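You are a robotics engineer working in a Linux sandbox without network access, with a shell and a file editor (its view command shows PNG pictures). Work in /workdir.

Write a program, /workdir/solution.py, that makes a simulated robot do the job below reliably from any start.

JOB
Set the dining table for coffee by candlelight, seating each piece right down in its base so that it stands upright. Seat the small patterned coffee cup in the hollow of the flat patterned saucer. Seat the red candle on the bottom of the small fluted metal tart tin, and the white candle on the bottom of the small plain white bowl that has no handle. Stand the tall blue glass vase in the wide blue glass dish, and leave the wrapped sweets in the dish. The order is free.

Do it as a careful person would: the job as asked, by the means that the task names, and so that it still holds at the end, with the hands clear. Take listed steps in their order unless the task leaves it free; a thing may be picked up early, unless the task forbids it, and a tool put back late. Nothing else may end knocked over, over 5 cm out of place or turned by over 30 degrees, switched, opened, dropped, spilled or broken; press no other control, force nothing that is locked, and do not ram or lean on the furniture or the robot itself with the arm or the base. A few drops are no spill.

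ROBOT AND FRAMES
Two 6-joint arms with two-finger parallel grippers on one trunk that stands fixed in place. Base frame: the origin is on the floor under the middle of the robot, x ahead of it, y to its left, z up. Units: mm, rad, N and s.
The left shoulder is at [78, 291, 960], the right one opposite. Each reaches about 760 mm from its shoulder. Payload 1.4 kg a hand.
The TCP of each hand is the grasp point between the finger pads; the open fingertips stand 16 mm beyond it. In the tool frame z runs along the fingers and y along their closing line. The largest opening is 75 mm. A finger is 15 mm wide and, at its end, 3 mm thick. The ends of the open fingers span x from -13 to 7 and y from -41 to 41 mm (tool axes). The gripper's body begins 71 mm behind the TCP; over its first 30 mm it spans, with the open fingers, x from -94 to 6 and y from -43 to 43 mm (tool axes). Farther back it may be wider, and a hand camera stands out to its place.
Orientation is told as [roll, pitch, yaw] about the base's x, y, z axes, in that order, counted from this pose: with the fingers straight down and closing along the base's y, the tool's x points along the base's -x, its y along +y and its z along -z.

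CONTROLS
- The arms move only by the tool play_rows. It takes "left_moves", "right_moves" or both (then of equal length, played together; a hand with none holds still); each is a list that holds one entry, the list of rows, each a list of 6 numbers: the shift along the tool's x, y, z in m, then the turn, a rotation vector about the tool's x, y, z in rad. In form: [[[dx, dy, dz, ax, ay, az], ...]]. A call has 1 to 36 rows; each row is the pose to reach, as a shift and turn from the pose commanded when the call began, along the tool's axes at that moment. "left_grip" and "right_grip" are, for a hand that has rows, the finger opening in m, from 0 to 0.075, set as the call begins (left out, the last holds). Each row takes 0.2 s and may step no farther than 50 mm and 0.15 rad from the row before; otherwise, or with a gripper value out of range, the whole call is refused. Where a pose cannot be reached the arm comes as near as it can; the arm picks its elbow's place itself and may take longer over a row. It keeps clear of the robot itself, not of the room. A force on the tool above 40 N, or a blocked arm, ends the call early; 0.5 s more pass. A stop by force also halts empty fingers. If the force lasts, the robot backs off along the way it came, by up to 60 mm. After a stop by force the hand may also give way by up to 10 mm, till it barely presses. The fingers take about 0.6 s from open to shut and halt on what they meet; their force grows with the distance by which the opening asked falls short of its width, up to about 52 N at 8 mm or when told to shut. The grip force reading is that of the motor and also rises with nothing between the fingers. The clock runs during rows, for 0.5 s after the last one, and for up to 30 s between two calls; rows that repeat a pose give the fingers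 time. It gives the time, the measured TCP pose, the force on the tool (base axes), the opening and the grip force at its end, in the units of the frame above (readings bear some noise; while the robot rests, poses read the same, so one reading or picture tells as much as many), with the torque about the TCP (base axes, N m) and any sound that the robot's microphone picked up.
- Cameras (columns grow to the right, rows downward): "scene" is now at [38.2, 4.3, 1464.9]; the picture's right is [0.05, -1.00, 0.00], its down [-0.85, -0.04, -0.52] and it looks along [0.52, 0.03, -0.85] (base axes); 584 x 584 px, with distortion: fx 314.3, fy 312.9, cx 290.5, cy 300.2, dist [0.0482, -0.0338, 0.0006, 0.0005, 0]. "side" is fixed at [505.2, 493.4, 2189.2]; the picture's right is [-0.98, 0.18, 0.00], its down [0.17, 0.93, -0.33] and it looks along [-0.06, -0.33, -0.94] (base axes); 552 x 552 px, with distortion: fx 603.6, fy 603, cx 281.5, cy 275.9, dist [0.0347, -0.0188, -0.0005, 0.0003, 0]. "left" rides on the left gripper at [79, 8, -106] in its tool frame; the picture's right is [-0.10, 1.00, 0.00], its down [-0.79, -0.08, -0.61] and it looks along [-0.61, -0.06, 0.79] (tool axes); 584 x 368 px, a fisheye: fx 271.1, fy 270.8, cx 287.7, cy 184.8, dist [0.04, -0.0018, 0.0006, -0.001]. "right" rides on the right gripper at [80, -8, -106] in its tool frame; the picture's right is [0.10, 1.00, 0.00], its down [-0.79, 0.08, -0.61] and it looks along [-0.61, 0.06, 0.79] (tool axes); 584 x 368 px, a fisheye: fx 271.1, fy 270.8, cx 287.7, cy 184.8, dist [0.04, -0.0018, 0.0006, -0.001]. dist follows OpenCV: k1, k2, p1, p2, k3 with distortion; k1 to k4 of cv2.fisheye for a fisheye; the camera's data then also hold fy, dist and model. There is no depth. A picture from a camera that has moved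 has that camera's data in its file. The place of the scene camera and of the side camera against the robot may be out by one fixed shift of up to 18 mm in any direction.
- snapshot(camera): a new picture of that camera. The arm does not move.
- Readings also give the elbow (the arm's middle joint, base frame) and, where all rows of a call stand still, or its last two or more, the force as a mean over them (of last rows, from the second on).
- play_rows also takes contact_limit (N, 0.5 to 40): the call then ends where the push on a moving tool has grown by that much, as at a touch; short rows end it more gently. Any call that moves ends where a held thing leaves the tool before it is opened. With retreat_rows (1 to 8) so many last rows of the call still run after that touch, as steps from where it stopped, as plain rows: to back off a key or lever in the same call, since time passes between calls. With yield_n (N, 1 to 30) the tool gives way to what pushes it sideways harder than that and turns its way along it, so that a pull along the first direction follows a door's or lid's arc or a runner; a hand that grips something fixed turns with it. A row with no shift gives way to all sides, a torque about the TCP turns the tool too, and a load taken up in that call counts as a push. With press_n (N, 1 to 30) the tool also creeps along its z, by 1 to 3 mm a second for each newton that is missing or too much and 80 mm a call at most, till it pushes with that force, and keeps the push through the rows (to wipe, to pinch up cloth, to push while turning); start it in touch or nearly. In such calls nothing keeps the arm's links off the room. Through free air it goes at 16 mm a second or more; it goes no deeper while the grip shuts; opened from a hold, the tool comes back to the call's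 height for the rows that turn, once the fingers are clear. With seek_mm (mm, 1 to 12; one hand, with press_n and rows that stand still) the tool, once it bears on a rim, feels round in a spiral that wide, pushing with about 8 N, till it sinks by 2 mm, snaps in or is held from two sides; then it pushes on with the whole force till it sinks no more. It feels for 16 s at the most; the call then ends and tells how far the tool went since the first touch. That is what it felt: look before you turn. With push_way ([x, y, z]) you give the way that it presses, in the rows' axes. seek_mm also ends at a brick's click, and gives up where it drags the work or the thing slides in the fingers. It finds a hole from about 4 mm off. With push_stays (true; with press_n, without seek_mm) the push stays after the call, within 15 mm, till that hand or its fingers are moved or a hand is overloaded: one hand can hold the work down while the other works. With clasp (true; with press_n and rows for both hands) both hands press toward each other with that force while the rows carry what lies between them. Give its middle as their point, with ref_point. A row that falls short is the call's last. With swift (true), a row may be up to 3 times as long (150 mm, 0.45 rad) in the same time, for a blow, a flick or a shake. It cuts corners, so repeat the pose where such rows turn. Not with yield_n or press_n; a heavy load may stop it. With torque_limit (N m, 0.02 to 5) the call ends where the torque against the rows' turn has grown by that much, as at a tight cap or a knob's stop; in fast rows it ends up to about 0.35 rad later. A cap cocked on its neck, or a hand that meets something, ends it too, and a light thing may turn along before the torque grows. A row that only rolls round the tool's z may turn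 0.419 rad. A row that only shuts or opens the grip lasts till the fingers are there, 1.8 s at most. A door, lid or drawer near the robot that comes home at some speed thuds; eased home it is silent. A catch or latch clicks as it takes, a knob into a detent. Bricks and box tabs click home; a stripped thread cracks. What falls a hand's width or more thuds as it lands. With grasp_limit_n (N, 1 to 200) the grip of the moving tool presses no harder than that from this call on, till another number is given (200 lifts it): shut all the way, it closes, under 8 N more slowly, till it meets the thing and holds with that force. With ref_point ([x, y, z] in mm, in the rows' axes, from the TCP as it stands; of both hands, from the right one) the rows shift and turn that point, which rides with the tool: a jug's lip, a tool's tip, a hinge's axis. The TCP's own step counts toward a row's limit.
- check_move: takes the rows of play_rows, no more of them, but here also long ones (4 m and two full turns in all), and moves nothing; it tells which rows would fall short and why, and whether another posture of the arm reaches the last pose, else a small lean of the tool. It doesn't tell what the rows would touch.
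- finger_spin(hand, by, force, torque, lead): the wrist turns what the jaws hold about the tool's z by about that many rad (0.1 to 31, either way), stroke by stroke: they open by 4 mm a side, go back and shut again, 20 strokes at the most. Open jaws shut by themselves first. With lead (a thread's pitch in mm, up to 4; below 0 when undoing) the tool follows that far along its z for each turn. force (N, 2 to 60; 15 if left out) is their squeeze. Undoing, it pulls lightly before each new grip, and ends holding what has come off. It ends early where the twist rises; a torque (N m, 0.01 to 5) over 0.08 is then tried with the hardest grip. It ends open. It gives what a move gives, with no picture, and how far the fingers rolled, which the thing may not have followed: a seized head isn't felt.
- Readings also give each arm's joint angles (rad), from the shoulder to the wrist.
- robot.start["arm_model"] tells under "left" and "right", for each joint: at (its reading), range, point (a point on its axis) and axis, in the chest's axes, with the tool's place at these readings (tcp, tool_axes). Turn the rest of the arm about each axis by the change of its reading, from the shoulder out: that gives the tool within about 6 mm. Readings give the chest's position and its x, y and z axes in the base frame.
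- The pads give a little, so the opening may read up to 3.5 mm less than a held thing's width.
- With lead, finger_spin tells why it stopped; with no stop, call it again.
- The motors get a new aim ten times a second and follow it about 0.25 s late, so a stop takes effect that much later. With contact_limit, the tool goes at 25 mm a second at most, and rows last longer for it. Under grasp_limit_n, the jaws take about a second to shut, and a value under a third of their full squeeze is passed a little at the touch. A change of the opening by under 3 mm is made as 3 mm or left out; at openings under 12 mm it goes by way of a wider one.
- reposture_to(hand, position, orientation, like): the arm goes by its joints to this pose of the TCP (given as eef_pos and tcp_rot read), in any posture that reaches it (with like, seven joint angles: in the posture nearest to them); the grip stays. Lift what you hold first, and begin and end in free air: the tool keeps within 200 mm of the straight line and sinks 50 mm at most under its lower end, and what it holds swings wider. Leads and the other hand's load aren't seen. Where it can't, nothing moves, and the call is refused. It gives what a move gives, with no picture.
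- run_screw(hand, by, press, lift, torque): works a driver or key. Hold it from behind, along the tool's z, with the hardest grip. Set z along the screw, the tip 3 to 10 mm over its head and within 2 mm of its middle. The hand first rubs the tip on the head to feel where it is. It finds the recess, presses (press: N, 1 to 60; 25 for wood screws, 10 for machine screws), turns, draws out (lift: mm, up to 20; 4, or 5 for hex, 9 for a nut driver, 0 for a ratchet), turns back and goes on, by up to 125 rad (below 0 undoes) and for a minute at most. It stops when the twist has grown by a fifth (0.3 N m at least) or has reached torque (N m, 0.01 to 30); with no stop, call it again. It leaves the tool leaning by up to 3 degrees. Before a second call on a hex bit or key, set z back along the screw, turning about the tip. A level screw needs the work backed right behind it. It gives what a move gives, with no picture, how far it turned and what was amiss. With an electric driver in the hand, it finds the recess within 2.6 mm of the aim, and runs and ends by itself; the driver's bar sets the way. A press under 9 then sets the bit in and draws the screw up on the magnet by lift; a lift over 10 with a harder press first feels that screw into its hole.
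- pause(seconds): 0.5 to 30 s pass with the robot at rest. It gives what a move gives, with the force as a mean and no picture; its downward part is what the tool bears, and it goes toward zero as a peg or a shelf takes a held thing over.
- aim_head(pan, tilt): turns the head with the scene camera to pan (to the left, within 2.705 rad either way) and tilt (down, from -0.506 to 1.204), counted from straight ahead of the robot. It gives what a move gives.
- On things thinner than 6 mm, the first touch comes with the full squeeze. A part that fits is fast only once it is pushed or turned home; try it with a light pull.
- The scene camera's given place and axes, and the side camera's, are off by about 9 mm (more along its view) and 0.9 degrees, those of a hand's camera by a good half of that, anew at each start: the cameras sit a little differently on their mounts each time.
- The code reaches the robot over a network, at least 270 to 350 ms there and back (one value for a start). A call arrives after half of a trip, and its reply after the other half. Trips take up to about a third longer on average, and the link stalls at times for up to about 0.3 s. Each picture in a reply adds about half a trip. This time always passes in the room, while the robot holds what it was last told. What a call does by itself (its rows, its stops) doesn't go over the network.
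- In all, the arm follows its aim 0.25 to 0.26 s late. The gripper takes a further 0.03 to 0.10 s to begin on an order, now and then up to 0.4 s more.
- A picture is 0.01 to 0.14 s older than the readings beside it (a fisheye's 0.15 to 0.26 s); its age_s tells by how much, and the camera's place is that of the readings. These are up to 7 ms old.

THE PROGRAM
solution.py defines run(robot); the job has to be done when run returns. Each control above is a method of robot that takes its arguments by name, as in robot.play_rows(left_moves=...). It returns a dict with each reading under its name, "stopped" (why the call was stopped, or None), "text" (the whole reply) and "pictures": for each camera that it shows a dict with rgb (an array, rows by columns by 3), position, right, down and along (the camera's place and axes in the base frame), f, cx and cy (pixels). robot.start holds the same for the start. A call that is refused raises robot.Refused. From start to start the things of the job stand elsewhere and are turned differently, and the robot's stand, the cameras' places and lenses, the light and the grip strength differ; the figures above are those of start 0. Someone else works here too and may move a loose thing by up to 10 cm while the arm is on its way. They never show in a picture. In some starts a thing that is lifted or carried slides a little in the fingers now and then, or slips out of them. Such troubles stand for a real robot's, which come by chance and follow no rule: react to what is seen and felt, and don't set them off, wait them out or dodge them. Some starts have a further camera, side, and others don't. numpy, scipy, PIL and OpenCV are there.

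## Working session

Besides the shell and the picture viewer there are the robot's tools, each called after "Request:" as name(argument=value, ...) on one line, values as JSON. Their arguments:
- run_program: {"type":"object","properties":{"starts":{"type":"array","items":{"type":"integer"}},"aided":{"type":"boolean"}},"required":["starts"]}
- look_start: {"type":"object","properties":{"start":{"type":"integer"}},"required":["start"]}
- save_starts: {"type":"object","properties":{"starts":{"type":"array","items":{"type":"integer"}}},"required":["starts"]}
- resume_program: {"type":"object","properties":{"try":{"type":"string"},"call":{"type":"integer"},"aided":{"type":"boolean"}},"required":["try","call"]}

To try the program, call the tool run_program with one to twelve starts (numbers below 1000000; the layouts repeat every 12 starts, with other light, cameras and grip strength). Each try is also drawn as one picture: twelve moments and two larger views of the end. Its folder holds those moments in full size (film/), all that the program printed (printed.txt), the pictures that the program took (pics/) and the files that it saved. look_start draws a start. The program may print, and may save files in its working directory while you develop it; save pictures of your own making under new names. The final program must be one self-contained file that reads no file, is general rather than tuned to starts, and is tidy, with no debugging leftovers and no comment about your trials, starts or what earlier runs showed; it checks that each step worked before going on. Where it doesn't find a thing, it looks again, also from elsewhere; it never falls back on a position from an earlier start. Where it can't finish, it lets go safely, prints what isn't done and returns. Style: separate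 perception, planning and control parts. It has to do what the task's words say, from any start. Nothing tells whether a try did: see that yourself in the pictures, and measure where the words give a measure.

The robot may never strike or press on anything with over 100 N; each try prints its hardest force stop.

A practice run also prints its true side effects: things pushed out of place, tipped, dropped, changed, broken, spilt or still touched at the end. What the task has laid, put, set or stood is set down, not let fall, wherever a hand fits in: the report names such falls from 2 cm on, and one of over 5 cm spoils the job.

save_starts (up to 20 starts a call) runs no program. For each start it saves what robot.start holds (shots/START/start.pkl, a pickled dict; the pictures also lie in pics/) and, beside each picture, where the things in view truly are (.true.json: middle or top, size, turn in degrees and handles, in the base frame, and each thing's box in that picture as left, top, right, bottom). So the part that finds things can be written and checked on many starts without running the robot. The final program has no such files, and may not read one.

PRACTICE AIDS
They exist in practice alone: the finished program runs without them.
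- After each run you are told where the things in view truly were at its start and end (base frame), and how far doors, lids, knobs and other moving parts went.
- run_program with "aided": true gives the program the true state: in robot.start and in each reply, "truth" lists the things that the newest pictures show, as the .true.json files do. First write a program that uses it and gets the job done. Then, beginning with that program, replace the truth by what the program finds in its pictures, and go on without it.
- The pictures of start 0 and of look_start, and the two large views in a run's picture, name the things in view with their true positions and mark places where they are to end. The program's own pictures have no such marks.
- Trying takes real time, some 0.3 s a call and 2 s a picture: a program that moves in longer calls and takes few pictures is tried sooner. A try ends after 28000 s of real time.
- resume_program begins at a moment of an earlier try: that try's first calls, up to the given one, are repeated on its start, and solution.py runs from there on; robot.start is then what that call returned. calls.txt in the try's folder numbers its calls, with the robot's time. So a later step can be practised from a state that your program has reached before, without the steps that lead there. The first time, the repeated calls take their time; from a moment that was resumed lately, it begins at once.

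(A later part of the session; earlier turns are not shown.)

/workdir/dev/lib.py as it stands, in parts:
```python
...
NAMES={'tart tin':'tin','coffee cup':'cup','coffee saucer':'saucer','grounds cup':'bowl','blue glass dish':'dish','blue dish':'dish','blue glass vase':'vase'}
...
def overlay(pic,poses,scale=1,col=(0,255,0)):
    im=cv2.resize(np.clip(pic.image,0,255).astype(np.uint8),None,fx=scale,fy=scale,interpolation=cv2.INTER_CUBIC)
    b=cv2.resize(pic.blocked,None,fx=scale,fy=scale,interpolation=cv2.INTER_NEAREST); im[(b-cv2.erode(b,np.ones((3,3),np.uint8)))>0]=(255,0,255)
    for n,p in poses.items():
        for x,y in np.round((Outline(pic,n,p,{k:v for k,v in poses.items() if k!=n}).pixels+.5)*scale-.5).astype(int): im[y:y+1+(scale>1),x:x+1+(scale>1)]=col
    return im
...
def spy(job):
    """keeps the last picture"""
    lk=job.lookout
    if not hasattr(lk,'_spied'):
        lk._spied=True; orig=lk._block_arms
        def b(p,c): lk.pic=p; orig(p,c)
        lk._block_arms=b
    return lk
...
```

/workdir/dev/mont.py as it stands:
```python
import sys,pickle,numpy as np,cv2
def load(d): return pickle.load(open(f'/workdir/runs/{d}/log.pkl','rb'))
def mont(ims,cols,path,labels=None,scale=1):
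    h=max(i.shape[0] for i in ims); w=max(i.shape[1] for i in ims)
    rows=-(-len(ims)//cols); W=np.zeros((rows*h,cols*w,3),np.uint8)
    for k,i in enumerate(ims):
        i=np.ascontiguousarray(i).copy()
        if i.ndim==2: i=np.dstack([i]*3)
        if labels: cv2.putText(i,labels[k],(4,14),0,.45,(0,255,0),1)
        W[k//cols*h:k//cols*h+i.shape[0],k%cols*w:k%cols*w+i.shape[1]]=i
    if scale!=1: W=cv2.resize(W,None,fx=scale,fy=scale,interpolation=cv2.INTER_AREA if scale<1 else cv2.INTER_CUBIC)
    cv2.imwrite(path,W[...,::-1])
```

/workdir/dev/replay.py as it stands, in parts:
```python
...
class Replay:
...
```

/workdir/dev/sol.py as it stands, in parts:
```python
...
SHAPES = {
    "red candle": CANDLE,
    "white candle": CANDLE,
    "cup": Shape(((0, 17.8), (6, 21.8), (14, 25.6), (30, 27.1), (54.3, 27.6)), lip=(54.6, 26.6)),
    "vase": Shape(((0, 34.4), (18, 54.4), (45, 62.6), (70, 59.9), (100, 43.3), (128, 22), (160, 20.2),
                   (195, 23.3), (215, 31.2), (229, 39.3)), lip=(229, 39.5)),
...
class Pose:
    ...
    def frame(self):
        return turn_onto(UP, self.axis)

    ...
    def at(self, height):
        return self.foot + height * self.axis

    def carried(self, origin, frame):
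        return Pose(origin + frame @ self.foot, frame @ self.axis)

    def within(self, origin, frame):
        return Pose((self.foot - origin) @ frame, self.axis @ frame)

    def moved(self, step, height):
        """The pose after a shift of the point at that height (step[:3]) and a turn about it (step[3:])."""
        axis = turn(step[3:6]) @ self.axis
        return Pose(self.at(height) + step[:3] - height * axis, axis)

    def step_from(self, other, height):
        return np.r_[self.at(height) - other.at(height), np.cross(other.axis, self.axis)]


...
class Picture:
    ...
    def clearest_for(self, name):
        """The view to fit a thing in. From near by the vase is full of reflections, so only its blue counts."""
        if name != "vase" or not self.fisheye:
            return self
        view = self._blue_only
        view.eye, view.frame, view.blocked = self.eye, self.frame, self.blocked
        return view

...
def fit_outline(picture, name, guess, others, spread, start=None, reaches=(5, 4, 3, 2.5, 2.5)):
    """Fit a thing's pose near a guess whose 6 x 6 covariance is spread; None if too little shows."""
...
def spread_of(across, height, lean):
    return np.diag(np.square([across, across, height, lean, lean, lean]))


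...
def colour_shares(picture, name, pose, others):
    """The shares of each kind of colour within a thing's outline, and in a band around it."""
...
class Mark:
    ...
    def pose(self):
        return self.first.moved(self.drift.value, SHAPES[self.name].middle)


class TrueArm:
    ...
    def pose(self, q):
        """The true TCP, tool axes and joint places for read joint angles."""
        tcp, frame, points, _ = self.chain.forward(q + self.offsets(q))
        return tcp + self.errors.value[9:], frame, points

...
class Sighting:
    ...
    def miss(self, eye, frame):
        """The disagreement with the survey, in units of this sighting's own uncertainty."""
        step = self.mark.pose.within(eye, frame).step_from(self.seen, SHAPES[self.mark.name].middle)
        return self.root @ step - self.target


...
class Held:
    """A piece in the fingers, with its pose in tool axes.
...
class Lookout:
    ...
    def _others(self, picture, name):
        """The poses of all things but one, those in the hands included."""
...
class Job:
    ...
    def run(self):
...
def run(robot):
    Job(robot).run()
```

```bash
cd /workdir/dev; export OMP_NUM_THREADS=1; cat lib.py | head -80; cat ../runs/011_start40/printed.txt; SRC=src_b11 python3 replay.py 011_start40 84 112 2>&1 | cut -c1-220
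```

```text
import sys; sys.dont_write_bytecode=True
import glob,pickle,json,sys,os
_src=''.join(open(f).read() for f in sorted(glob.glob('/workdir/%s/[a-y]_*.py'%os.environ.get('SRC','src'))))
open('/workdir/dev/sol.%d'%os.getpid(),'w').write(_src); os.replace('/workdir/dev/sol.%d'%os.getpid(),'/workdir/dev/sol.py')
from sol import *
from mont import load,mont
np.set_printoptions(precision=1,suppress=True,linewidth=200)
NAMES={'tart tin':'tin','coffee cup':'cup','coffee saucer':'saucer','grounds cup':'bowl','blue glass dish':'dish','blue dish':'dish','blue glass vase':'vase'}
def parse_truth(things,o=None):
    o={} if o is None else o
    for x in things:
        nm=NAMES.get(x['name'])
        c=np.array(x.get('centre',x.get('top')),float)
        if x['name']=='votive candle': nm='red candle' if c[1]>60 else 'white candle'
        if nm is None: continue
        if nm=='cup': a=np.radians(x['yaw']); c[:2]-=10*np.array([np.cos(a),np.sin(a)]); o['_handle']=a
        o[nm]=np.r_[c[:2],x['foot_top_z'][0] if 'foot_top_z' in x else TABLE]
    return o
def shot_truth(s):
    o={}
    for f in glob.glob(f'/workdir/shots/{s}/pics/*.true.json'): parse_truth(json.load(open(f))['things'],o)
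    return o
def overlay(pic,poses,scale=1,col=(0,255,0)):
    im=cv2.resize(np.clip(pic.image,0,255).astype(np.uint8),None,fx=scale,fy=scale,interpolation=cv2.INTER_CUBIC)
    b=cv2.resize(pic.blocked,None,fx=scale,fy=scale,interpolation=cv2.INTER_NEAREST); im[(b-cv2.erode(b,np.ones((3,3),np.uint8)))>0]=(255,0,255)
    for n,p in poses.items():
        for x,y in np.round((Outline(pic,n,p,{k:v for k,v in poses.items() if k!=n}).pixels+.5)*scale-.5).astype(int): im[y:y+1+(scale>1),x:x+1+(scale>1)]=col
    return im
def log_truth(L,upto=None):
    o={}
    for n,k,r,t in L[:upto]: parse_truth(r.get('truth') or [],o)
    return o
class Feed:
    def __init__(s,L): s.start=L[0][2]; s.next=None
    def snapshot(s,camera): return s.next
    def aim_head(s,**k): pass
def feed(L):
    """yields (i,job,camera) at each snapshot, with the arms' readings set"""
    f=Feed(L); job=Job(f)
    for i,(n,k,r,t) in enumerate(L):
        if 'left_eef_pos' in r:
            for a in job.arms.values(): a._read(r)
        if n=='snapshot': f.next=r; yield i,job,k['camera']
def spy(job):
    """keeps the last picture"""
    lk=job.lookout
    if not hasattr(lk,'_spied'):
        lk._spied=True; orig=lk._block_arms
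        def b(p,c): lk.pic=p; orig(p,c)
        lk._block_arms=b
    return lk
def align(th,T):
    ns=[n for n in th if n in T]; A=np.array([th[n].foot[:2] for n in ns]); B=np.array([T[n][:2] for n in ns])
    if len(ns)<2: return {}
    ok=np.ones(len(ns),bool)
    for _ in range(3):
        a,b=A[ok].mean(0),B[ok].mean(0); u,_,v=np.linalg.svd((A[ok]-a).T@(B[ok]-b)); R=u@np.diag([1,np.linalg.det(u@v)])@v
        e=np.linalg.norm((A-a)@R+b-B,axis=1); ok=e<=max(25,np.median(e))
    return dict(zip(ns,e))
def dataset(path='/workdir/dev/set.pkl'):
    for x in pickle.load(open(path,'rb')):
        p=Picture(x['data']); p.eye,p.frame,p.blocked=x['eye'],x['frame'],x['blocked']
        yield x,p,{n:Pose(f) for n,f in x['things'].items()}
[77] white candle: it has slipped out of the fingers
[101] white candle: the bowl is not to be seen
[144] white candle: no hand can take it to its base
[145] white candle: no hand can take it to its base
[146] white candle: no hand can take it to its base
[147] white candle: no hand can take it to its base
The vase is seated in the dish.
The red candle is seated in the tin.
The white candle is NOT seated in the bowl.
The cup is seated in the saucer.
calls 148 cpu 57 real 1166
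white candle: it has slipped out of the fingers
84 r  to[ 580. -372.  896.] err[ 0.7  0.4 -0.3] w74.6 F[-8.  0.  1.]
85 look r Dbw whit[ 588.  -372.9  816.1] 
86 r  to[ 588. -373.  854.] err[ 0.3 -0.8  0.6] w74.6 F[-7.  1.  3.]
87 look r Dbw whit[ 586.5 -372.3  816.1] 
89 look r Db held[ 585.8 -372.9  815. ] l0.1 in[38.8  0.1 16.3] 
90 r  to[ 591. -374.  878.] err[ 0.6 -0.6  0.4] w37.9 F[ 1.  1. -3.]
91 look r Db held[ 585.6 -374.3  835.1] l0.2 in[38.8  0.1 16.3] | TRUE  candle [578, -375, 859] t0
92 r  to[ 749. -170.  907.] err[ 0.1 -2.5  3.7] w37.9 F[-4.  0.  1.]
93 look r Dbv bowl[ 745.5 -170.2  816.1] held[ 742.4 -171.2  863.3] l0.6 in[38.8  0.1 16.3] | TRUE  candle [733, -175, 888] t1
94 r  to[ 751. -169.  877.] err[-1.3  0.6 -4.2] w37.9 F[1. 0. 2.]
95 r  to[ 751. -169.  877.] err[ 1.6 -0.3 -0.1] w37.9 F[-1.  0. -2.]
96 r  to[ 751. -169.  877.] err[ 1.  -0.8  1.6] w37.9 F[ 9.  2. -0.]
97 look r Dbv bowl[ 746.4 -170.7  816. ] held[ 747.2 -171.8  836.1] l0.5 in[38.8  0.1 16.3] | TRUE  candle [738, -174, 860] t1
98 r T to[ 752. -170.  861.] err[ 1.4 -0.7  3.9] w37.9 F[-3. -1.  2.]
99 look r  bowl[ 746.4 -170.5  816. ] held[ 748.4 -171.1  822.3] l0.7 in[38.8  0.1 16.3] | TRUE  candle [740, -174, 848] t1 nds cup [737, -174, 834] t0
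100 look s Dcrstv bowl[ 746.4 -170.5  816. ] held[ 748.4 -171.1  822.3] l0.7 in[38.8  0.1 16.3] | TRUE  candle [740, -175, 848] t1
white candle: the bowl is not to be seen
101 r  to[724. -97. 875.] err[-0.1 -3.1 -7.8] w37.9 F[-4. -2.  0.]
102 look r  held[ 720.2 -103.5  825.1] l0.7 in[38.8  0.1 16.3] | TRUE  candle [712, -111, 849] t1 nds cup [714, -116, 835] t0
103 r T to[724. -97. 852.] err[ 3.2  1.5 14.7] w37.9 F[ 4. -0.  2.]
104 look r  held[724.8 -98.5 823.8] l1.7 in[38.8  0.1 16.3] | TRUE  candle [716, -106, 848] t1 nds cup [715, -111, 835] t0
107 r  to[ 723. -102.  909.] err[ 2.3 -0.9 -1.4] w50.9 F[ 4.  1. -1.]
108 look r Dvw whit[739.9 -86.7 816.6] | TRUE  candle [717, -106, 848] t0 nds cup [716, -111, 834] t0
109 r  to[ 701. -118.  947.] err[ 2.4 -0.4  0.3] w50.9 F[ 6.  1. -0.]
110 look r Dvw whit[740.6 -87.5 816.2] 
112 r  to[ 240. -480. 1030.] err[-2.   3.6 -1.7] w74.9 F[-1.  2. -3.]
end
```

```bash
cd /workdir/dev; export OMP_NUM_THREADS=1; SRC=src_b11 python3 replay.py 011_start40 62 104 68 71 73 75 93 97 99 100 104 2>&1 | cut -c1-220 | head -24
```

```text
62 look l Dbcrt red [469.5 330.7 820.5] l1.4 
64 l  to[ 240.  480. 1030.] err[-0.3  1.  -1. ] w74.9 F[ 0. -2. -2.]
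65 look s Dbcrstvw 
66 r  to[ 527. -403.  934.] err[-1.4 -0.4  1.5] w74.9 F[-2. -1.  1.]
67 look r Dbw whit[ 559.1 -407.8  816. ] 
68 r  to[ 551. -406.  896.] err[ 0.9 -0.2  1.7] w74.9 F[-6. -0.  1.]
69 look r bw whit[ 559.6 -408.5  816. ] 
70 r  to[ 560. -408.  854.] err[-0.6 -0.7 -0.5] w74.9 F[-5.  2.  2.]
71 look r bw whit[ 558.6 -408.1  816. ] 
73 look r b held[ 558.4 -406.2  815.5] l0.1 in[36.1 -0.1 16.3] | TRUE  candle [550, -407, 839] t0
74 r  to[ 562. -407.  876.] err[-1.8 -0.2 -5. ] w38.2 F[-4.  2. -2.]
75 look r b held[ 556.8 -406.5  831.6] l0.5 in[36.1 -0.1 16.3] | TRUE  candle [548, -407, 855] t1
76 r  to[ 749. -171.  904.] err[-147.4 -170.6  -19.6] w5.5 F[1. 0. 0.]
white candle: it has slipped out of the fingers
78 r  to[ 594. -340.  926.] err[-1.1  0.5 -4.4] w74.6 F[-0. -1. -2.]
79 r  to[ 567. -338.  965.] err[1.5 0.4 2.8] w74.6 F[ 6. -1. -1.]
80 r  to[ 240. -480. 1030.] err[-0.5  2.5 -1.9] w74.6 F[-2.  4. -2.]
81 look s Dbcrstvw | TRUE  candle [577, -375, 839] t0
82 r  to[ 553. -369.  934.] err[0.9 0.7 3.5] w74.6 F[-1. -1.  1.]
83 look r Dbw whit[ 587.7 -372.9  816.1] 
84 r  to[ 580. -372.  896.] err[ 0.7  0.4 -0.3] w74.6 F[-8.  0.  1.]
85 look r Dbw whit[ 588.  -372.9  816.1] 
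86 r  to[ 588. -373.  854.] err[ 0.3 -0.8  0.6] w74.6 F[-7.  1.  3.]
87 look r Dbw whit[ 586.5 -372.3  816.1] 
```

View /workdir/view/a.png

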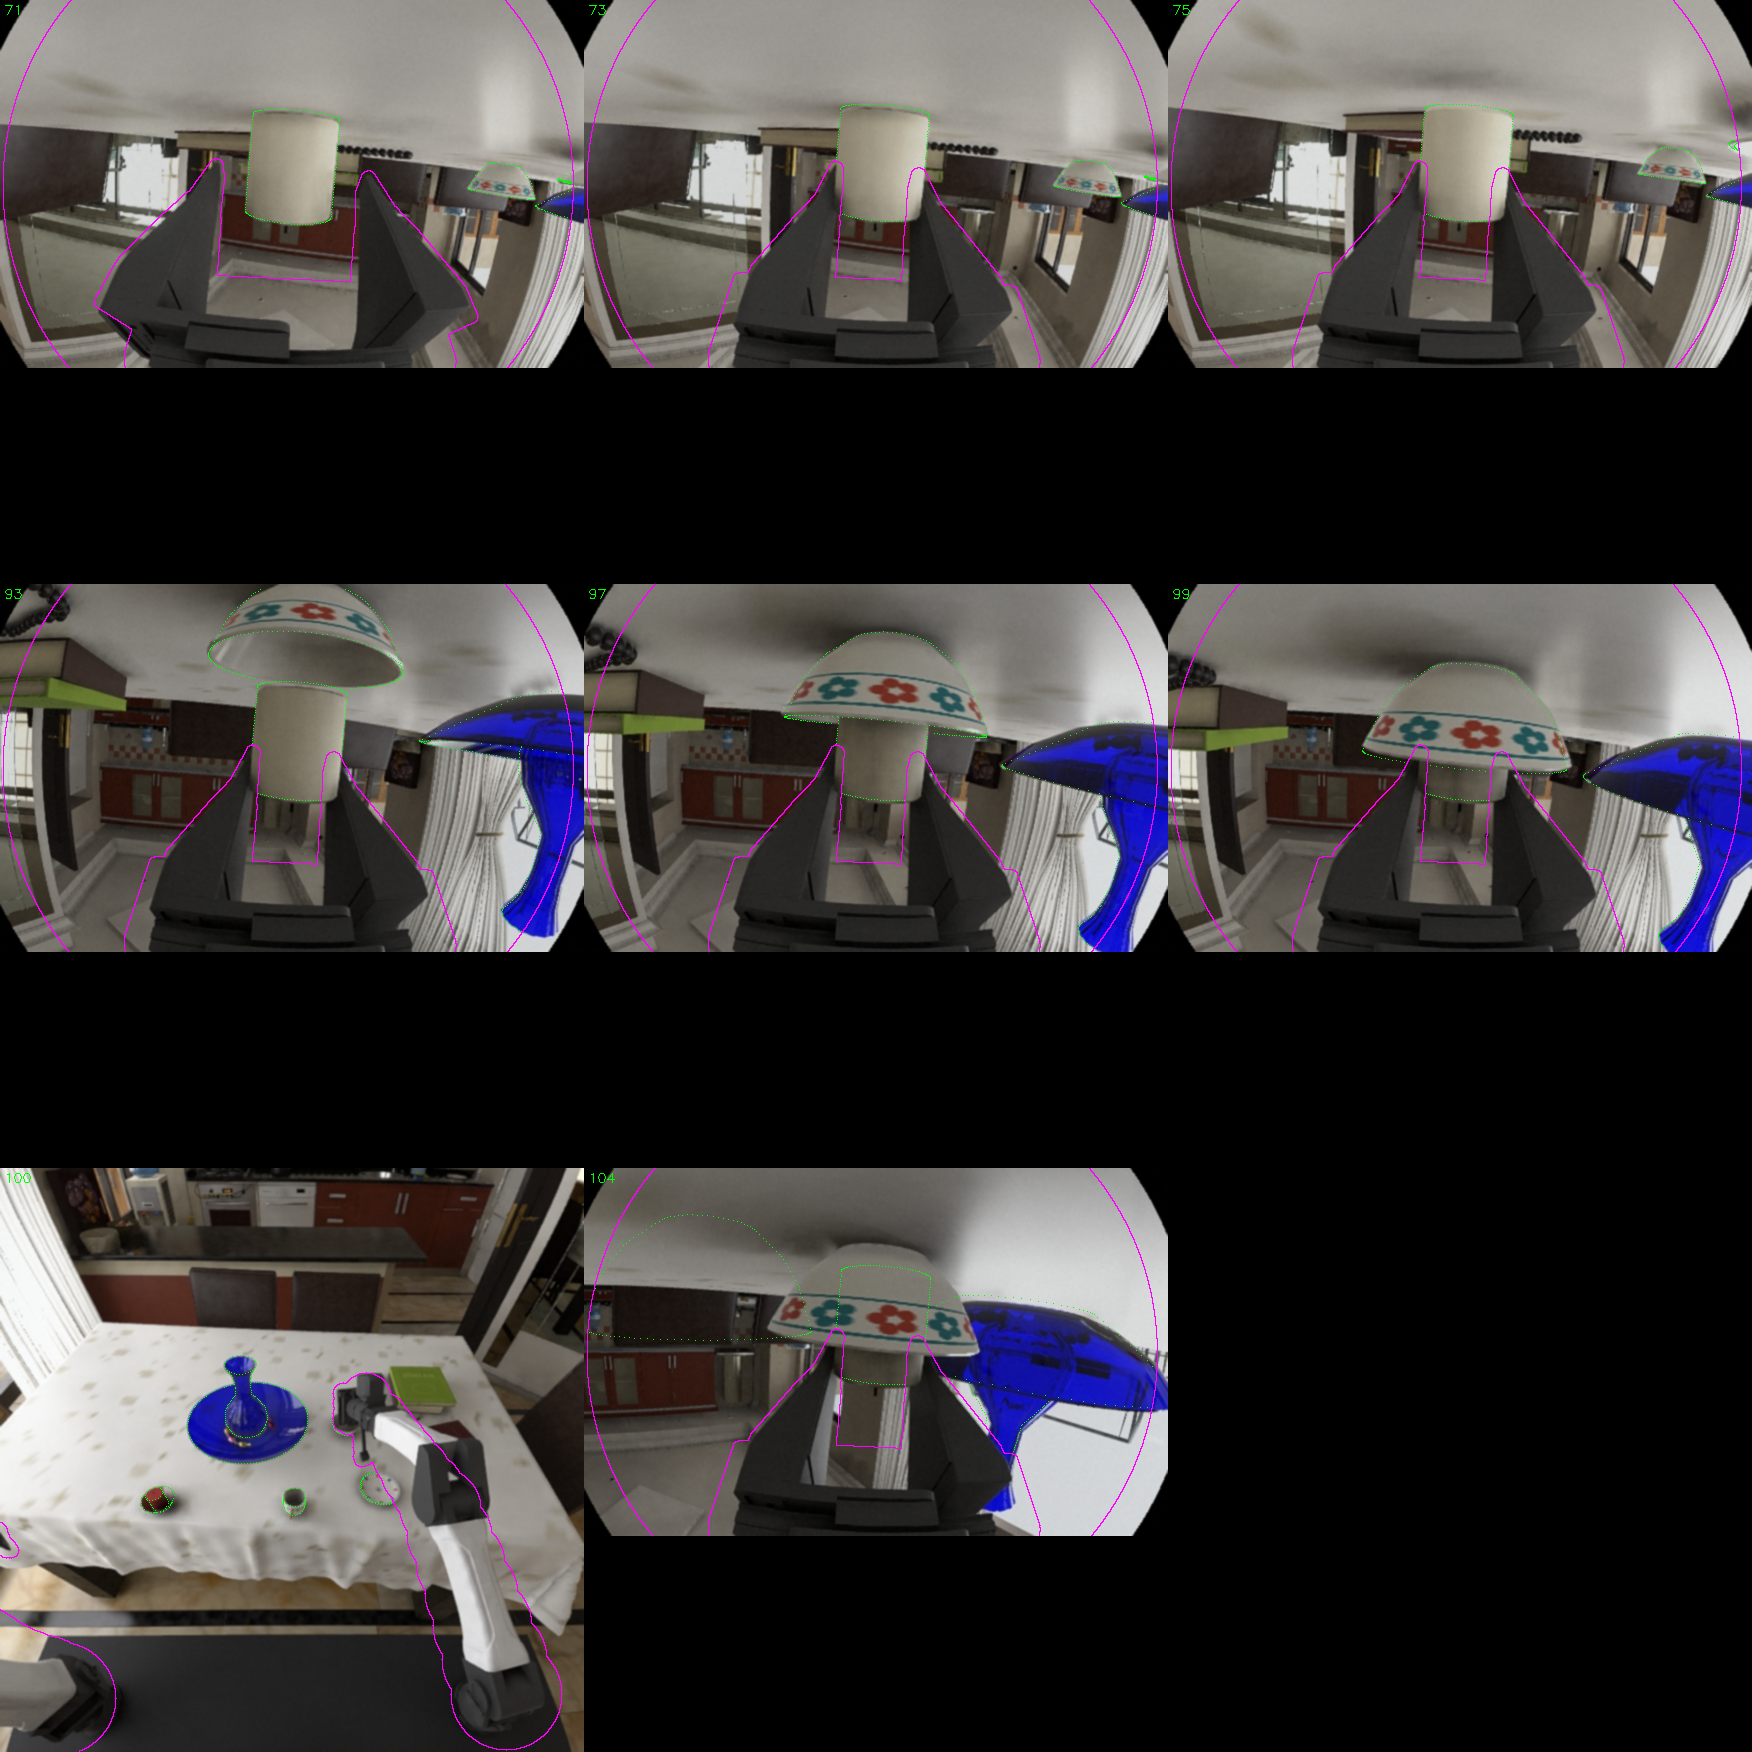

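```bash
cd /workdir/dev; export OMP_NUM_THREADS=1; cat t23.py; cat t10.py; SRC=src_b11 python3 t23.py 011_start42 11 2>&1 | tail -12 | cut -c1-200;  SRC=src_b11 python3 replay.py 011_start43 92 125 2>&1 | cut -c1-200
```

```text
from replay import *
import io,contextlib
d,i=sys.argv[1],int(sys.argv[2]); L=load(d); R=Replay(L); R.stop=i; job=Job(R); lk=spy(job); ims=[]
ot=lk._track
def tr(p,shot,m):
    f=ot(p,shot,m)
    if R.i==i:
        o=Outline(p,m.name,m.pose,lk._others(p,m.name))
        sp=lk.survey.spread(shot,m); _,r=p.project_with_rates(m.pose.foot[None]); dbt=np.sqrt(np.linalg.eigvalsh(r[0]@sp[:3,:3]@r[0].T).max())
        if len(o)>=12: print(m.name[:4],'n%d sh%.2f doubt%.0f'%(len(o),o.share,dbt),f and '%.2f d%s'%(f.score,p.project(f.pose.foot)-p.project(m.pose.foot)),end=' | ')
        if m.name=='red candle': ims.append(overlay(p,lk.survey.things,2)[150:600])
    return f
lk._track=tr
oa=lk._adjust
def ad(p,s,rounds=4):
    oa(p,s,rounds)
    if R.i==i: print('\n miss',[(x.mark.name[:4],round(float(np.linalg.norm(x.miss(p.eye,p.frame))),1)) for x in s.sightings])
lk._adjust=ad
try: job.run()
except End: pass
mont(ims[:1]+[overlay(lk.pic,lk.survey.things,2)[150:600]],1,'../view/a.png')
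from lib import *
import time
for s in range(12,24):
    L=load(f'004_start{s}')
    for i,job,cam in feed(L):
        job.lookout.look(cam,*(SHAPES if cam=='scene' else ()))
    t=time.time(); line=str(s)
    for n,b in BASE_OF.items():
        for leg in range(2):
            p=job.planner.plan(n)
            if p is None: line+=f' | {n} NONE'; break
            a=job.arms[p.side]; th=job.survey.things; tgt=p.spot or seat_in(b,th[b]); lift=lift_over(n,None if p.spot else b)
            c1,_=job.planner.best_yaw(a,n,p.grasp,th[n],75,(25,0)); c2,y2=job.planner.best_yaw(a,n,p.grasp,tgt,GRIPS[n].release,lift)
            line+=' | %s %s s%.0f y%.0f,%.0f c%.1f,%.1f'%(n[:4],p.side[0],np.degrees(np.arccos(-p.grasp.axis[2])),np.degrees(p.yaw-azimuth(th[n].foot-a.chain.pivot)),np.degrees(y2-azimuth(tgt.foot-a.chain.pivot)),c1,c2)+(' spot %s'%p.spot.foot[:2] if p.spot else '')
            job.survey.place(n,tgt)
            if not p.spot: break
    print(line,'%.0fs'%(time.time()-t))
    self.calibrate(arm)
    ~~~~~~~~~~~~~~^^^^^
  File "/workdir/dev/sol.py", line 1691, in calibrate
    self.lookout.look(arm.side)
    ~~~~~~~~~~~~~~~~~^^^^^^^^^^
  File "/workdir/dev/sol.py", line 1023, in look
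    self._follow_marks(picture, shot)
    ~~~~~~~~~~~~~~~~~~^^^^^^^^^^^^^^^
  File "/workdir/dev/sol.py", line 1109, in _follow_marks
    fits = {mark: fit for mark in doubts if (fit := self._track(picture, shot, mark, doubts[mark]))}
                                                    ~~~~~~~~~~~^^^^^^^^^^^^^^^^^^^^^^^^^^^^^^^^^^^
TypeError: tr() takes 3 positional arguments but 4 were given
white candle: no hand can take it to its base
92 look s Dbcrstvw 
93 r  to[ 438. -188.  935.] err[-1.9 -4.4 -2.1] w74.9 F[-5. -2. -2.]
94 look r Dbcw cup[ 454.8 -157.5  815.9] 
95 r  to[ 451. -165.  897.] err[-1.3 -0.3 -0.2] w74.9 F[-6. -1. -2.]
96 look r Dbcw cup[ 454.9 -157.5  815.9] 
97 r  to[ 455. -158.  855.] err[-0.  -1.4  0.4] w74.9 F[-0. -1.  2.]
98 look r bc cup[ 454.8 -157.5  816. ] 
100 look r b held[ 455.3 -157.7  815.9] l0.2 in[12.8 -0.2 35. ] | TRUE fee cup [471, -160, 843] t0
101 r  to[ 455. -159.  875.] err[2.7 1.5 2.1] w52.2 F[ 0. -1. -3.]
102 look r bw held[ 458.  -156.6  839.5] l0.5 in[12.8 -0.2 35. ] | TRUE fee cup [474, -159, 866] t0
103 r  to[ 439. -312.  881.] err[-2.  -0.7 -0.4] w51.5 F[ 5.  0. -0.]
104 look r Dbsv sauc[ 440.2 -312.8  816. ] held[ 438.5 -311.8  842.7] l0.1 in[12.8 -0.2 35. ] | TRUE fee cup [446, -307, 870] t1
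105 r  to[ 439. -313.  869.] err[ 0.7 -1.7 -0.9] w51.5 F[-1. -1.  1.]
106 r  to[ 439. -313.  869.] err[-0.   1.5 -0.9] w51.5 F[ 3. -1. -1.]
107 look r Ds sauc[ 440.1 -312.9  816. ] held[ 440.5 -312.5  830.6] l0.2 in[12.8 -0.2 35. ] | TRUE fee cup [448, -308, 858] t1
108 r T to[ 439. -313.  853.] err[-0.5 -0.4  5.7] w51.5 F[1. 0. 4.]
109 look r s sauc[ 440.1 -312.9  816. ] held[ 440.1 -313.2  821.9] l0.1 in[12.8 -0.2 35. ] | TRUE fee cup [447, -308, 849] t1  saucer [457, -304, 824] t0
112 r  to[ 432. -313.  902.] err[ 3.2 -0.4  4.1] w74.9 F[ 0.  0. -3.]
113 look r Dbcsvw cup[ 439.7 -313.2  822. ] | TRUE fee cup [448, -308, 849] t0  saucer [457, -304, 825] t0
114 r  to[ 405. -312.  940.] err[-0.5  0.4 -0.2] w74.9 F[ 4. -0.  0.]
115 look r Dbcsvw cup[ 439.8 -312.7  822. ] l0.6 
116 r  to[ 240. -480. 1030.] err[-0.3 -0.9 -1.2] w74.9 F[-2.  3. -4.]
117 look s Dbcrstvw 
white candle: no hand can take it to its base
118 look s Dbcrstvw 
white candle: no hand can take it to its base
119 look s Dbcrstvw 
white candle: no hand can take it to its base
120 look s Dbcrstvw 
white candle: no hand can take it to its base
121 look s Dbcrstvw 
The vase is seated in the dish.
The red candle is seated in the tin.
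The white candle is NOT seated in the bowl.
The cup is seated in the saucer.
```

```bash
cd /workdir/dev; export OMP_NUM_THREADS=1; cat > t23.py <<'E'
"""t23.py RUN idx: tracking scores in one picture"""
from replay import *
d,i=sys.argv[1],int(sys.argv[2]); L=load(d); R=Replay(L); R.stop=i; job=Job(R); lk=spy(job); ims=[]
ot=lk._track; otrack=sol.track; last=[None]
def tk(*a):
    last[0]=otrack(*a); return last[0]
sol.track=tk
def tr(p,shot,m,doubt):
    f=ot(p,shot,m,doubt); g=last[0]
    if R.i==i and g: print(m.name[:4],'doubt%.0f sc%.2f sh%.2f'%(doubt,g.score,g.share),'ok' if f else 'REJ',{k:round(v,2) for k,v in (colour_shares(p,m.name,g.pose,lk._others(p,m.name)) or [{}])[0].items()} if not f else '',end=' | ')
    return f
lk._track=tr
oa=lk._adjust
def ad(p,s,rounds=4):
    oa(p,s,rounds)
    if R.i==i: print('\n miss',[(x.mark.name[:4],round(float(np.linalg.norm(x.miss(p.eye,p.frame))),1)) for x in s.sightings])
lk._adjust=ad
try: job.run()
except End: pass
mont([overlay(lk.pic,lk._others(lk.pic,None),2)],1,'../view/a.png')
E
SRC=src_b11 python3 t23.py 011_start42 11 2>&1 | tail -12 | cut -c1-300; SRC=src_b11 python3 replay.py 011_start43 66 91 2>&1 | cut -c1-200 | head -22
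```

```text
 miss []
vase doubt7 sc0.82 sh0.57 REJ {'blue': 0.52, 'red': 0.06, 'cream': 0.03, 'dark': 0.16, 'pale': 0.08, 'painted': 0.39} | 
 miss []
vase: it is no longer where it was
66 look r bw whit[ 521.  -433.4  816. ] 
67 r  to[ 513. -431.  892.] err[-0.8 -2.1 -0. ] w74.9 F[-4.  2.  0.]
68 look r bw whit[ 520.3 -433.1  816. ] 
69 r  to[ 520. -433.  850.] err[2.  0.1 2.6] w74.9 F[-0. -0.  2.]
70 look r bw whit[ 520.5 -433.2  816. ] 
72 look r b held[ 520.7 -433.9  815.7] l0.1 in[27.7  0.1 21.3] 
73 r  to[ 522. -434.  872.] err[ 0.2 -0.9  2.1] w38.1 F[-0.  1. -6.]
74 look r b held[ 520.3 -434.   837.3] l0.4 in[27.7  0.1 21.3] | TRUE  candle [538, -423, 860] t0
75 r  to[ 707. -216.  900.] err[ 0.2 -2.4  0.3] w37.8 F[-11.  -2.  -2.]
76 look r Db bowl[ 705.8 -215.5  816. ] held[ 706.2 -219.9  862.8] l0.6 in[32.   0.1 24.9] | TRUE  candle [719, -209, 888] t7
77 r  to[ 707. -215.  876.] err[-0.  -2.1 -5.6] w37.8 F[-14.  -2.  -2.]
78 r  to[ 707. -215.  876.] err[ 1.1 -1.1  1.3] w37.8 F[-0. -2. -2.]
79 r  to[ 707. -215.  876.] err[-0.2  0.2 -0.2] w37.8 F[11.  2. -0.]
80 look r Db bowl[ 706.2 -215.2  816. ] held[ 705.1 -215.6  832.9] l0.3 in[32.   0.1 24.9] | TRUE  candle [718, -205, 858] t7
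81 r T to[ 707. -215.  860.] err[1.1 0.5 4. ] w37.8 F[-2. -1.  2.]
82 look r Db bowl[ 706.1 -214.8  816.1] held[ 708.  -213.1  824.9] l0.7 in[32.   0.1 24.9] | TRUE  candle [721, -203, 850] t7 nds cup [721, -204, 834] t0
85 r  to[ 702. -215.  914.] err[3.7 0.6 2.5] w50.9 F[-1. -0. -3.]
86 look r Dbw whit[ 709.1 -213.4  825.3] | TRUE  candle [726, -202, 848] t0
87 r  to[ 676. -219.  952.] err[-0.3  0.4  2.5] w50.9 F[8. 1. 1.]
88 look r Dbw whit[ 709.3 -214.1  825.4] 
90 r  to[ 240. -480. 1030.] err[ 3.3 -0.6 -0. ] w74.9 F[-1.  2. -3.]
91 look s Dbcrstvw 
```

```bash
cd /workdir/dev; export OMP_NUM_THREADS=1; cat t18.py; ls; cat > t26.py <<'E'
"""slide events: the fitted swing against the true tilt"""
from replay import *
import io,contextlib
for d in sys.argv[1:]:
    L=load(d); R=Replay(L); job=Job(R); lk=spy(job); out=[]
    oo=Held.observe
    def ob(s,picture,tcp,frame,others):
        before=s._look; p0=s.pose
        oo(s,picture,tcp,frame,others)
        if before is None: s._ref=s._look; s._t0=None; return
        pic=picture.clearest_for(s.name)
        g=s._look.carried(tcp,frame); along=np.r_[g.axis,0,0,0]
        y=frame[:,1]; sw=np.r_[np.cross(y,g.at(SHAPES[s.name].middle)-tcp),y]
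        best=None
        for s0 in (-.12,0,.12):
            st=g.moved(sw*s0,SHAPES[s.name].middle)
            f=fit_outline(pic,s.name,g,others,spread_of(.7,.7,.008)+100*np.outer(along,along)+.15**2*np.outer(sw,sw),st)
            if f and (best is None or f.score>best.score): best=f
        if best is None: return
        ch=best.pose.within(tcp,frame).step_from(s._ref,SHAPES[s.name].middle)
        tr=None
        for x in L[R.i][2].get('truth') or []:
            nm=NAMES.get(x['name']); c=x.get('centre',[0,0,0])
            if x['name']=='votive candle': nm='red candle' if c[1]>60 else 'white candle'
            if nm==s.name: tr=x.get('tilt')
        out.append('%d%s sl%.0f sw%.0f t%s sc%.2f'%(R.i,s.name[0],ch[:3]@s.pose.axis,np.degrees(ch[4]),tr,best.score))
    Held.observe=ob
    try:
        with contextlib.redirect_stdout(io.StringIO()): job.run()
    except End as e: pass
    Held.observe=oo
    print(d[-2:],' | '.join(o for o in out if o.split()[0][-1]!='v'),flush=True)
E
(SRC=src_b11 python3 t26.py 011_start43 011_start32 011_start35 011_start36 011_start37 011_start38 > /tmp/a.txt 2>&1 &  sleep 3; SRC=src_b11 python3 t26.py 011_start39 011_start40 011_start41 011_start42 011_start45 011_start47 > /tmp/b.txt 2>&1; wait); cat /tmp/a.txt /tmp/b.txt
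```

```text
from lib import *
import sol
of=sol.Held._fit; os_=sol.Held._search
for r in pickle.load(open('held.pkl','rb')):
    if sys.argv[1:] and not any(a in r['name'] for a in sys.argv[1:]): continue
    h=Held(r['name'],r['pose']); s='%s %s: '%(r['run'][-1],r['name'][:5])
    t0=None; n=[0]
    def srch(*a): n[0]+=1; return os_(h,*a)
    h._search=srch
    for o in r['obs'][:9]:
        p=Picture(o['data']); p.eye,p.frame,p.blocked=o['eye'],o['cframe'],o['blocked']; n[0]=0
        h.observe(p,o['tcp'],o['frame'],o['others'])
        t=(np.array(o['truth'][0])-o['tcp'])@o['frame']; t0=t if t0 is None else t0
        d=h.pose.step_from(r['pose'],0)
        s+='[%d%s %.0f/%.0f%s] '%(0,'S'*n[0],-d[:3]@h.pose.axis,-(t-t0)@h.pose.axis,' sw%.0f'%np.degrees(d[4]) if abs(d[4])>.01 else '')
    print(s)
ba.py
base_explore.py
build.sh
cams.pkl
fake.py
fing.py
h1.pkl
h2.pkl
held.pkl
held9.pkl
jm.py
kin.py
lags.py
lay.py
lib.py
mkset.py
mont.py
mounts.pkl
reach.py
replay.py
set.pkl
slow.py
sol.py
t1.py
t10.py
t11.py
t12.py
t13.py
t14.py
t15.py
t16.py
t17.py
t18.py
t19.py
t2.py
t20.py
t21.py
t22.py
t23.py
t24.py
t25.py
t26.py
t3.py
t4.py
t5.py
t6.py
t7.py
t8.py
t9.py
vis0.py
x_block.py
x_survey.py
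43 48r sl0 sw0 t1 sc0.75 | 50r sl-0 sw0 t0 sc0.75 | 53r sl0 sw0 t0 sc0.64 | 55r sl0 sw0 t0 sc0.65 | 74w sl-0 sw0 t0 sc0.59 | 76w sl-5 sw-2 t7 sc0.60 | 80w sl-6 sw2 t7 sc0.60 | 82w sl-5 sw-2 t7 sc0.63 | 102c sl0 sw-0 t0 sc0.50 | 104c sl0 sw-1 t1 sc0.60 | 107c sl0 sw-1 t1 sc0.64 | 109c sl0 sw-1 t1 sc0.67
32 50r sl0 sw0 t0 sc0.82 | 52r sl0 sw0 t0 sc0.82 | 55r sl0 sw0 t0 sc0.64 | 57r sl0 sw0 t0 sc0.63 | 78w sl-0 sw-1 t0 sc0.72 | 80w sl-0 sw-1 t0 sc0.73 | 82w sl0 sw1 t0 sc0.64 | 84w sl0 sw1 t0 sc0.69 | 103c sl0 sw-0 t0 sc0.67 | 105c sl0 sw-0 t1 sc0.53 | 107c sl0 sw0 t0 sc0.61 | 109c sl0 sw-0 t0 sc0.63
35 48r sl-0 sw0 t0 sc0.81 | 50r sl-0 sw0 t0 sc0.76 | 52r sl-0 sw0 t0 sc0.54 | 54r sl0 sw1 t0 sc0.56 | 73w sl-0 sw-1 t0 sc0.60 | 75w sl-0 sw-1 t1 sc0.56 | 77w sl-0 sw-1 t1 sc0.54 | 79w sl-0 sw-1 t1 sc0.51 | 82w sl-0 sw-1 t1 sc0.56 | 84w sl-0 sw-1 t1 sc0.52 | 104c sl0 sw0 t0 sc0.44 | 106c sl0 sw-0 t1 sc0.62 | 108c sl0 sw-0 t0 sc0.71 | 110c sl0 sw-0 t0 sc0.68
36 50r sl-0 sw-0 t1 sc0.85 | 52r sl-0 sw0 t1 sc0.80 | 54r sl-0 sw0 t0 sc0.70 | 56r sl0 sw0 t0 sc0.67 | 76w sl0 sw0 t0 sc0.66 | 78w sl0 sw0 t1 sc0.73 | 80w sl0 sw0 t0 sc0.67 | 82w sl0 sw0 t0 sc0.71 | 102c sl0 sw0 t0 sc0.48 | 104c sl0 sw-0 t1 sc0.64 | 106c sl0 sw0 t0 sc0.70 | 108c sl0 sw-0 t0 sc0.71
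37 49r sl-0 sw0 t1 sc0.82 | 51r sl-0 sw0 t0 sc0.78 | 54r sl0 sw1 t0 sc0.60 | 56r sl0 sw0 t0 sc0.54 | 75w sl0 sw-0 t0 sc0.61 | 77w sl-0 sw0 t0 sc0.73 | 80w sl-0 sw-0 t1 sc0.61 | 82w sl-0 sw0 t1 sc0.70 | 101c sl0 sw-0 t1 sc0.73 | 103c sl0 sw-0 t0 sc0.59 | 105c sl0 sw-0 t0 sc0.64 | 107c sl0 sw-0 t0 sc0.60
38 51r sl-0 sw0 t0 sc0.82 | 53r sl-0 sw0 t0 sc0.80 | 56r sl-0 sw1 t1 sc0.64 | 58r sl0 sw1 t0 sc0.62 | 83w sl0 sw-0 t0 sc0.61 | 85w sl-0 sw0 t0 sc0.71 | 87w sl-0 sw0 t0 sc0.63 | 89w sl-0 sw0 t0 sc0.69 | 108c sl0 sw0 t0 sc0.58 | 110c sl0 sw0 t1 sc0.60 | 112c sl-0 sw0 t1 sc0.64 | 114c sl0 sw-0 t1 sc0.69
39 75r sl-0 sw0 t0 sc0.83 | 77r sl-0 sw0 t0 sc0.80 | 80r sl-0 sw0 t0 sc0.65 | 82r sl-0 sw0 t0 sc0.55 | 101w sl-0 sw0 t0 sc0.71 | 103w sl-0 sw0 t1 sc0.76 | 105w sl-0 sw0 t1 sc0.65 | 107w sl-0 sw0 t1 sc0.72 | 127c sl0 sw0 t1 sc0.78 | 129c sl0 sw0 t0 sc0.68 | 132c sl0 sw0 t1 sc0.85 | 134c sl-0 sw0 t0 sc0.84
40 46r sl-0 sw-0 t0 sc0.75 | 48r sl0 sw1 t1 sc0.76 | 52r sl0 sw1 t0 sc0.55 | 54r sl0 sw1 t1 sc0.61 | 56r sl0 sw1 t1 sc0.59 | 75w sl2 sw-7 t1 sc0.58 | 91w sl2 sw-2 t0 sc0.46 | 93w sl0 sw-1 t1 sc0.57 | 97w sl-0 sw3 t1 sc0.64 | 99w sl-2 sw8 t1 sc0.56 | 102w sl1 sw0 t1 sc0.11 | 104w sl0 sw2 t1 sc0.11 | 123c sl0 sw-0 t0 sc0.37 | 125c sl-10 sw-3 t3 sc0.67 | 127c sl-10 sw-1 t2 sc0.67 | 130c sl-10 sw-1 t2 sc0.66 | 132c sl-10 sw-1 t2 sc0.69
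41 49r sl-8 sw-0 t1 sc0.81 | 51r sl-7 sw1 t1 sc0.82 | 54r sl-7 sw1 t1 sc0.70 | 56r sl-7 sw1 t0 sc0.51 | 77w sl0 sw-1 t0 sc0.62 | 79w sl-0 sw-1 t0 sc0.55 | 81w sl1 sw-4 t0 sc0.70 | 83w sl4 sw-6 t0 sc0.60 | 103c sl-0 sw0 t1 sc0.83 | 105c sl0 sw-0 t0 sc0.69 | 107c sl0 sw0 t0 sc0.82 | 109c sl0 sw-0 t0 sc0.81
42 29r sl-0 sw-1 t0 sc0.76 | 31r sl0 sw1 t0 sc0.68 | 35r sl0 sw1 t0 sc0.58 | 37r sl0 sw1 t0 sc0.52 | 57w sl-0 sw-3 t0 sc0.61 | 59w sl0 sw3 t0 sc0.58 | 63w sl0 sw5 t0 sc0.52 | 65w sl-0 sw-2 t0 sc0.42 | 84c sl0 sw-0 t0 sc0.52 | 86c sl0 sw-0 t0 sc0.65 | 88c sl0 sw-0 t0 sc0.68 | 90c sl0 sw0 t0 sc0.66
45 51r sl-0 sw0 t0 sc0.78 | 53r sl-0 sw0 t0 sc0.78 | 57r sl0 sw0 t0 sc0.62 | 60r sl0 sw1 t0 sc0.58 | 62r sl0 sw1 t0 sc0.63 | 81w sl2 sw-6 t0 sc0.44 | 83w sl-4 sw-7 t3 sc0.57 | 85w sl-3 sw-7 t2 sc0.74 | 87w sl-3 sw-8 t3 sc0.74 | 89w sl-3 sw-7 t2 sc0.72 | 91w sl-3 sw-3 t2 sc0.78 | 111c sl0 sw0 t1 sc0.81 | 113c sl0 sw0 t1 sc0.69 | 115c sl0 sw0 t0 sc0.80 | 117c sl0 sw0 t0 sc0.79
47 48r sl-0 sw0 t0 sc0.80 | 50r sl-0 sw0 t0 sc0.77 | 52r sl-0 sw0 t0 sc0.58 | 54r sl0 sw1 t0 sc0.60 | 77w sl-1 sw-2 t0 sc0.69 | 79w sl-0 sw0 t1 sc0.74 | 83w sl-0 sw-0 t1 sc0.68 | 85w sl-0 sw0 t1 sc0.59 | 87w sl-0 sw0 t1 sc0.72 | 106c sl0 sw-1 t1 sc0.42 | 108c sl0 sw-0 t1 sc0.64 | 110c sl0 sw-0 t0 sc0.69 | 112c sl0 sw0 t0 sc0.68
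```

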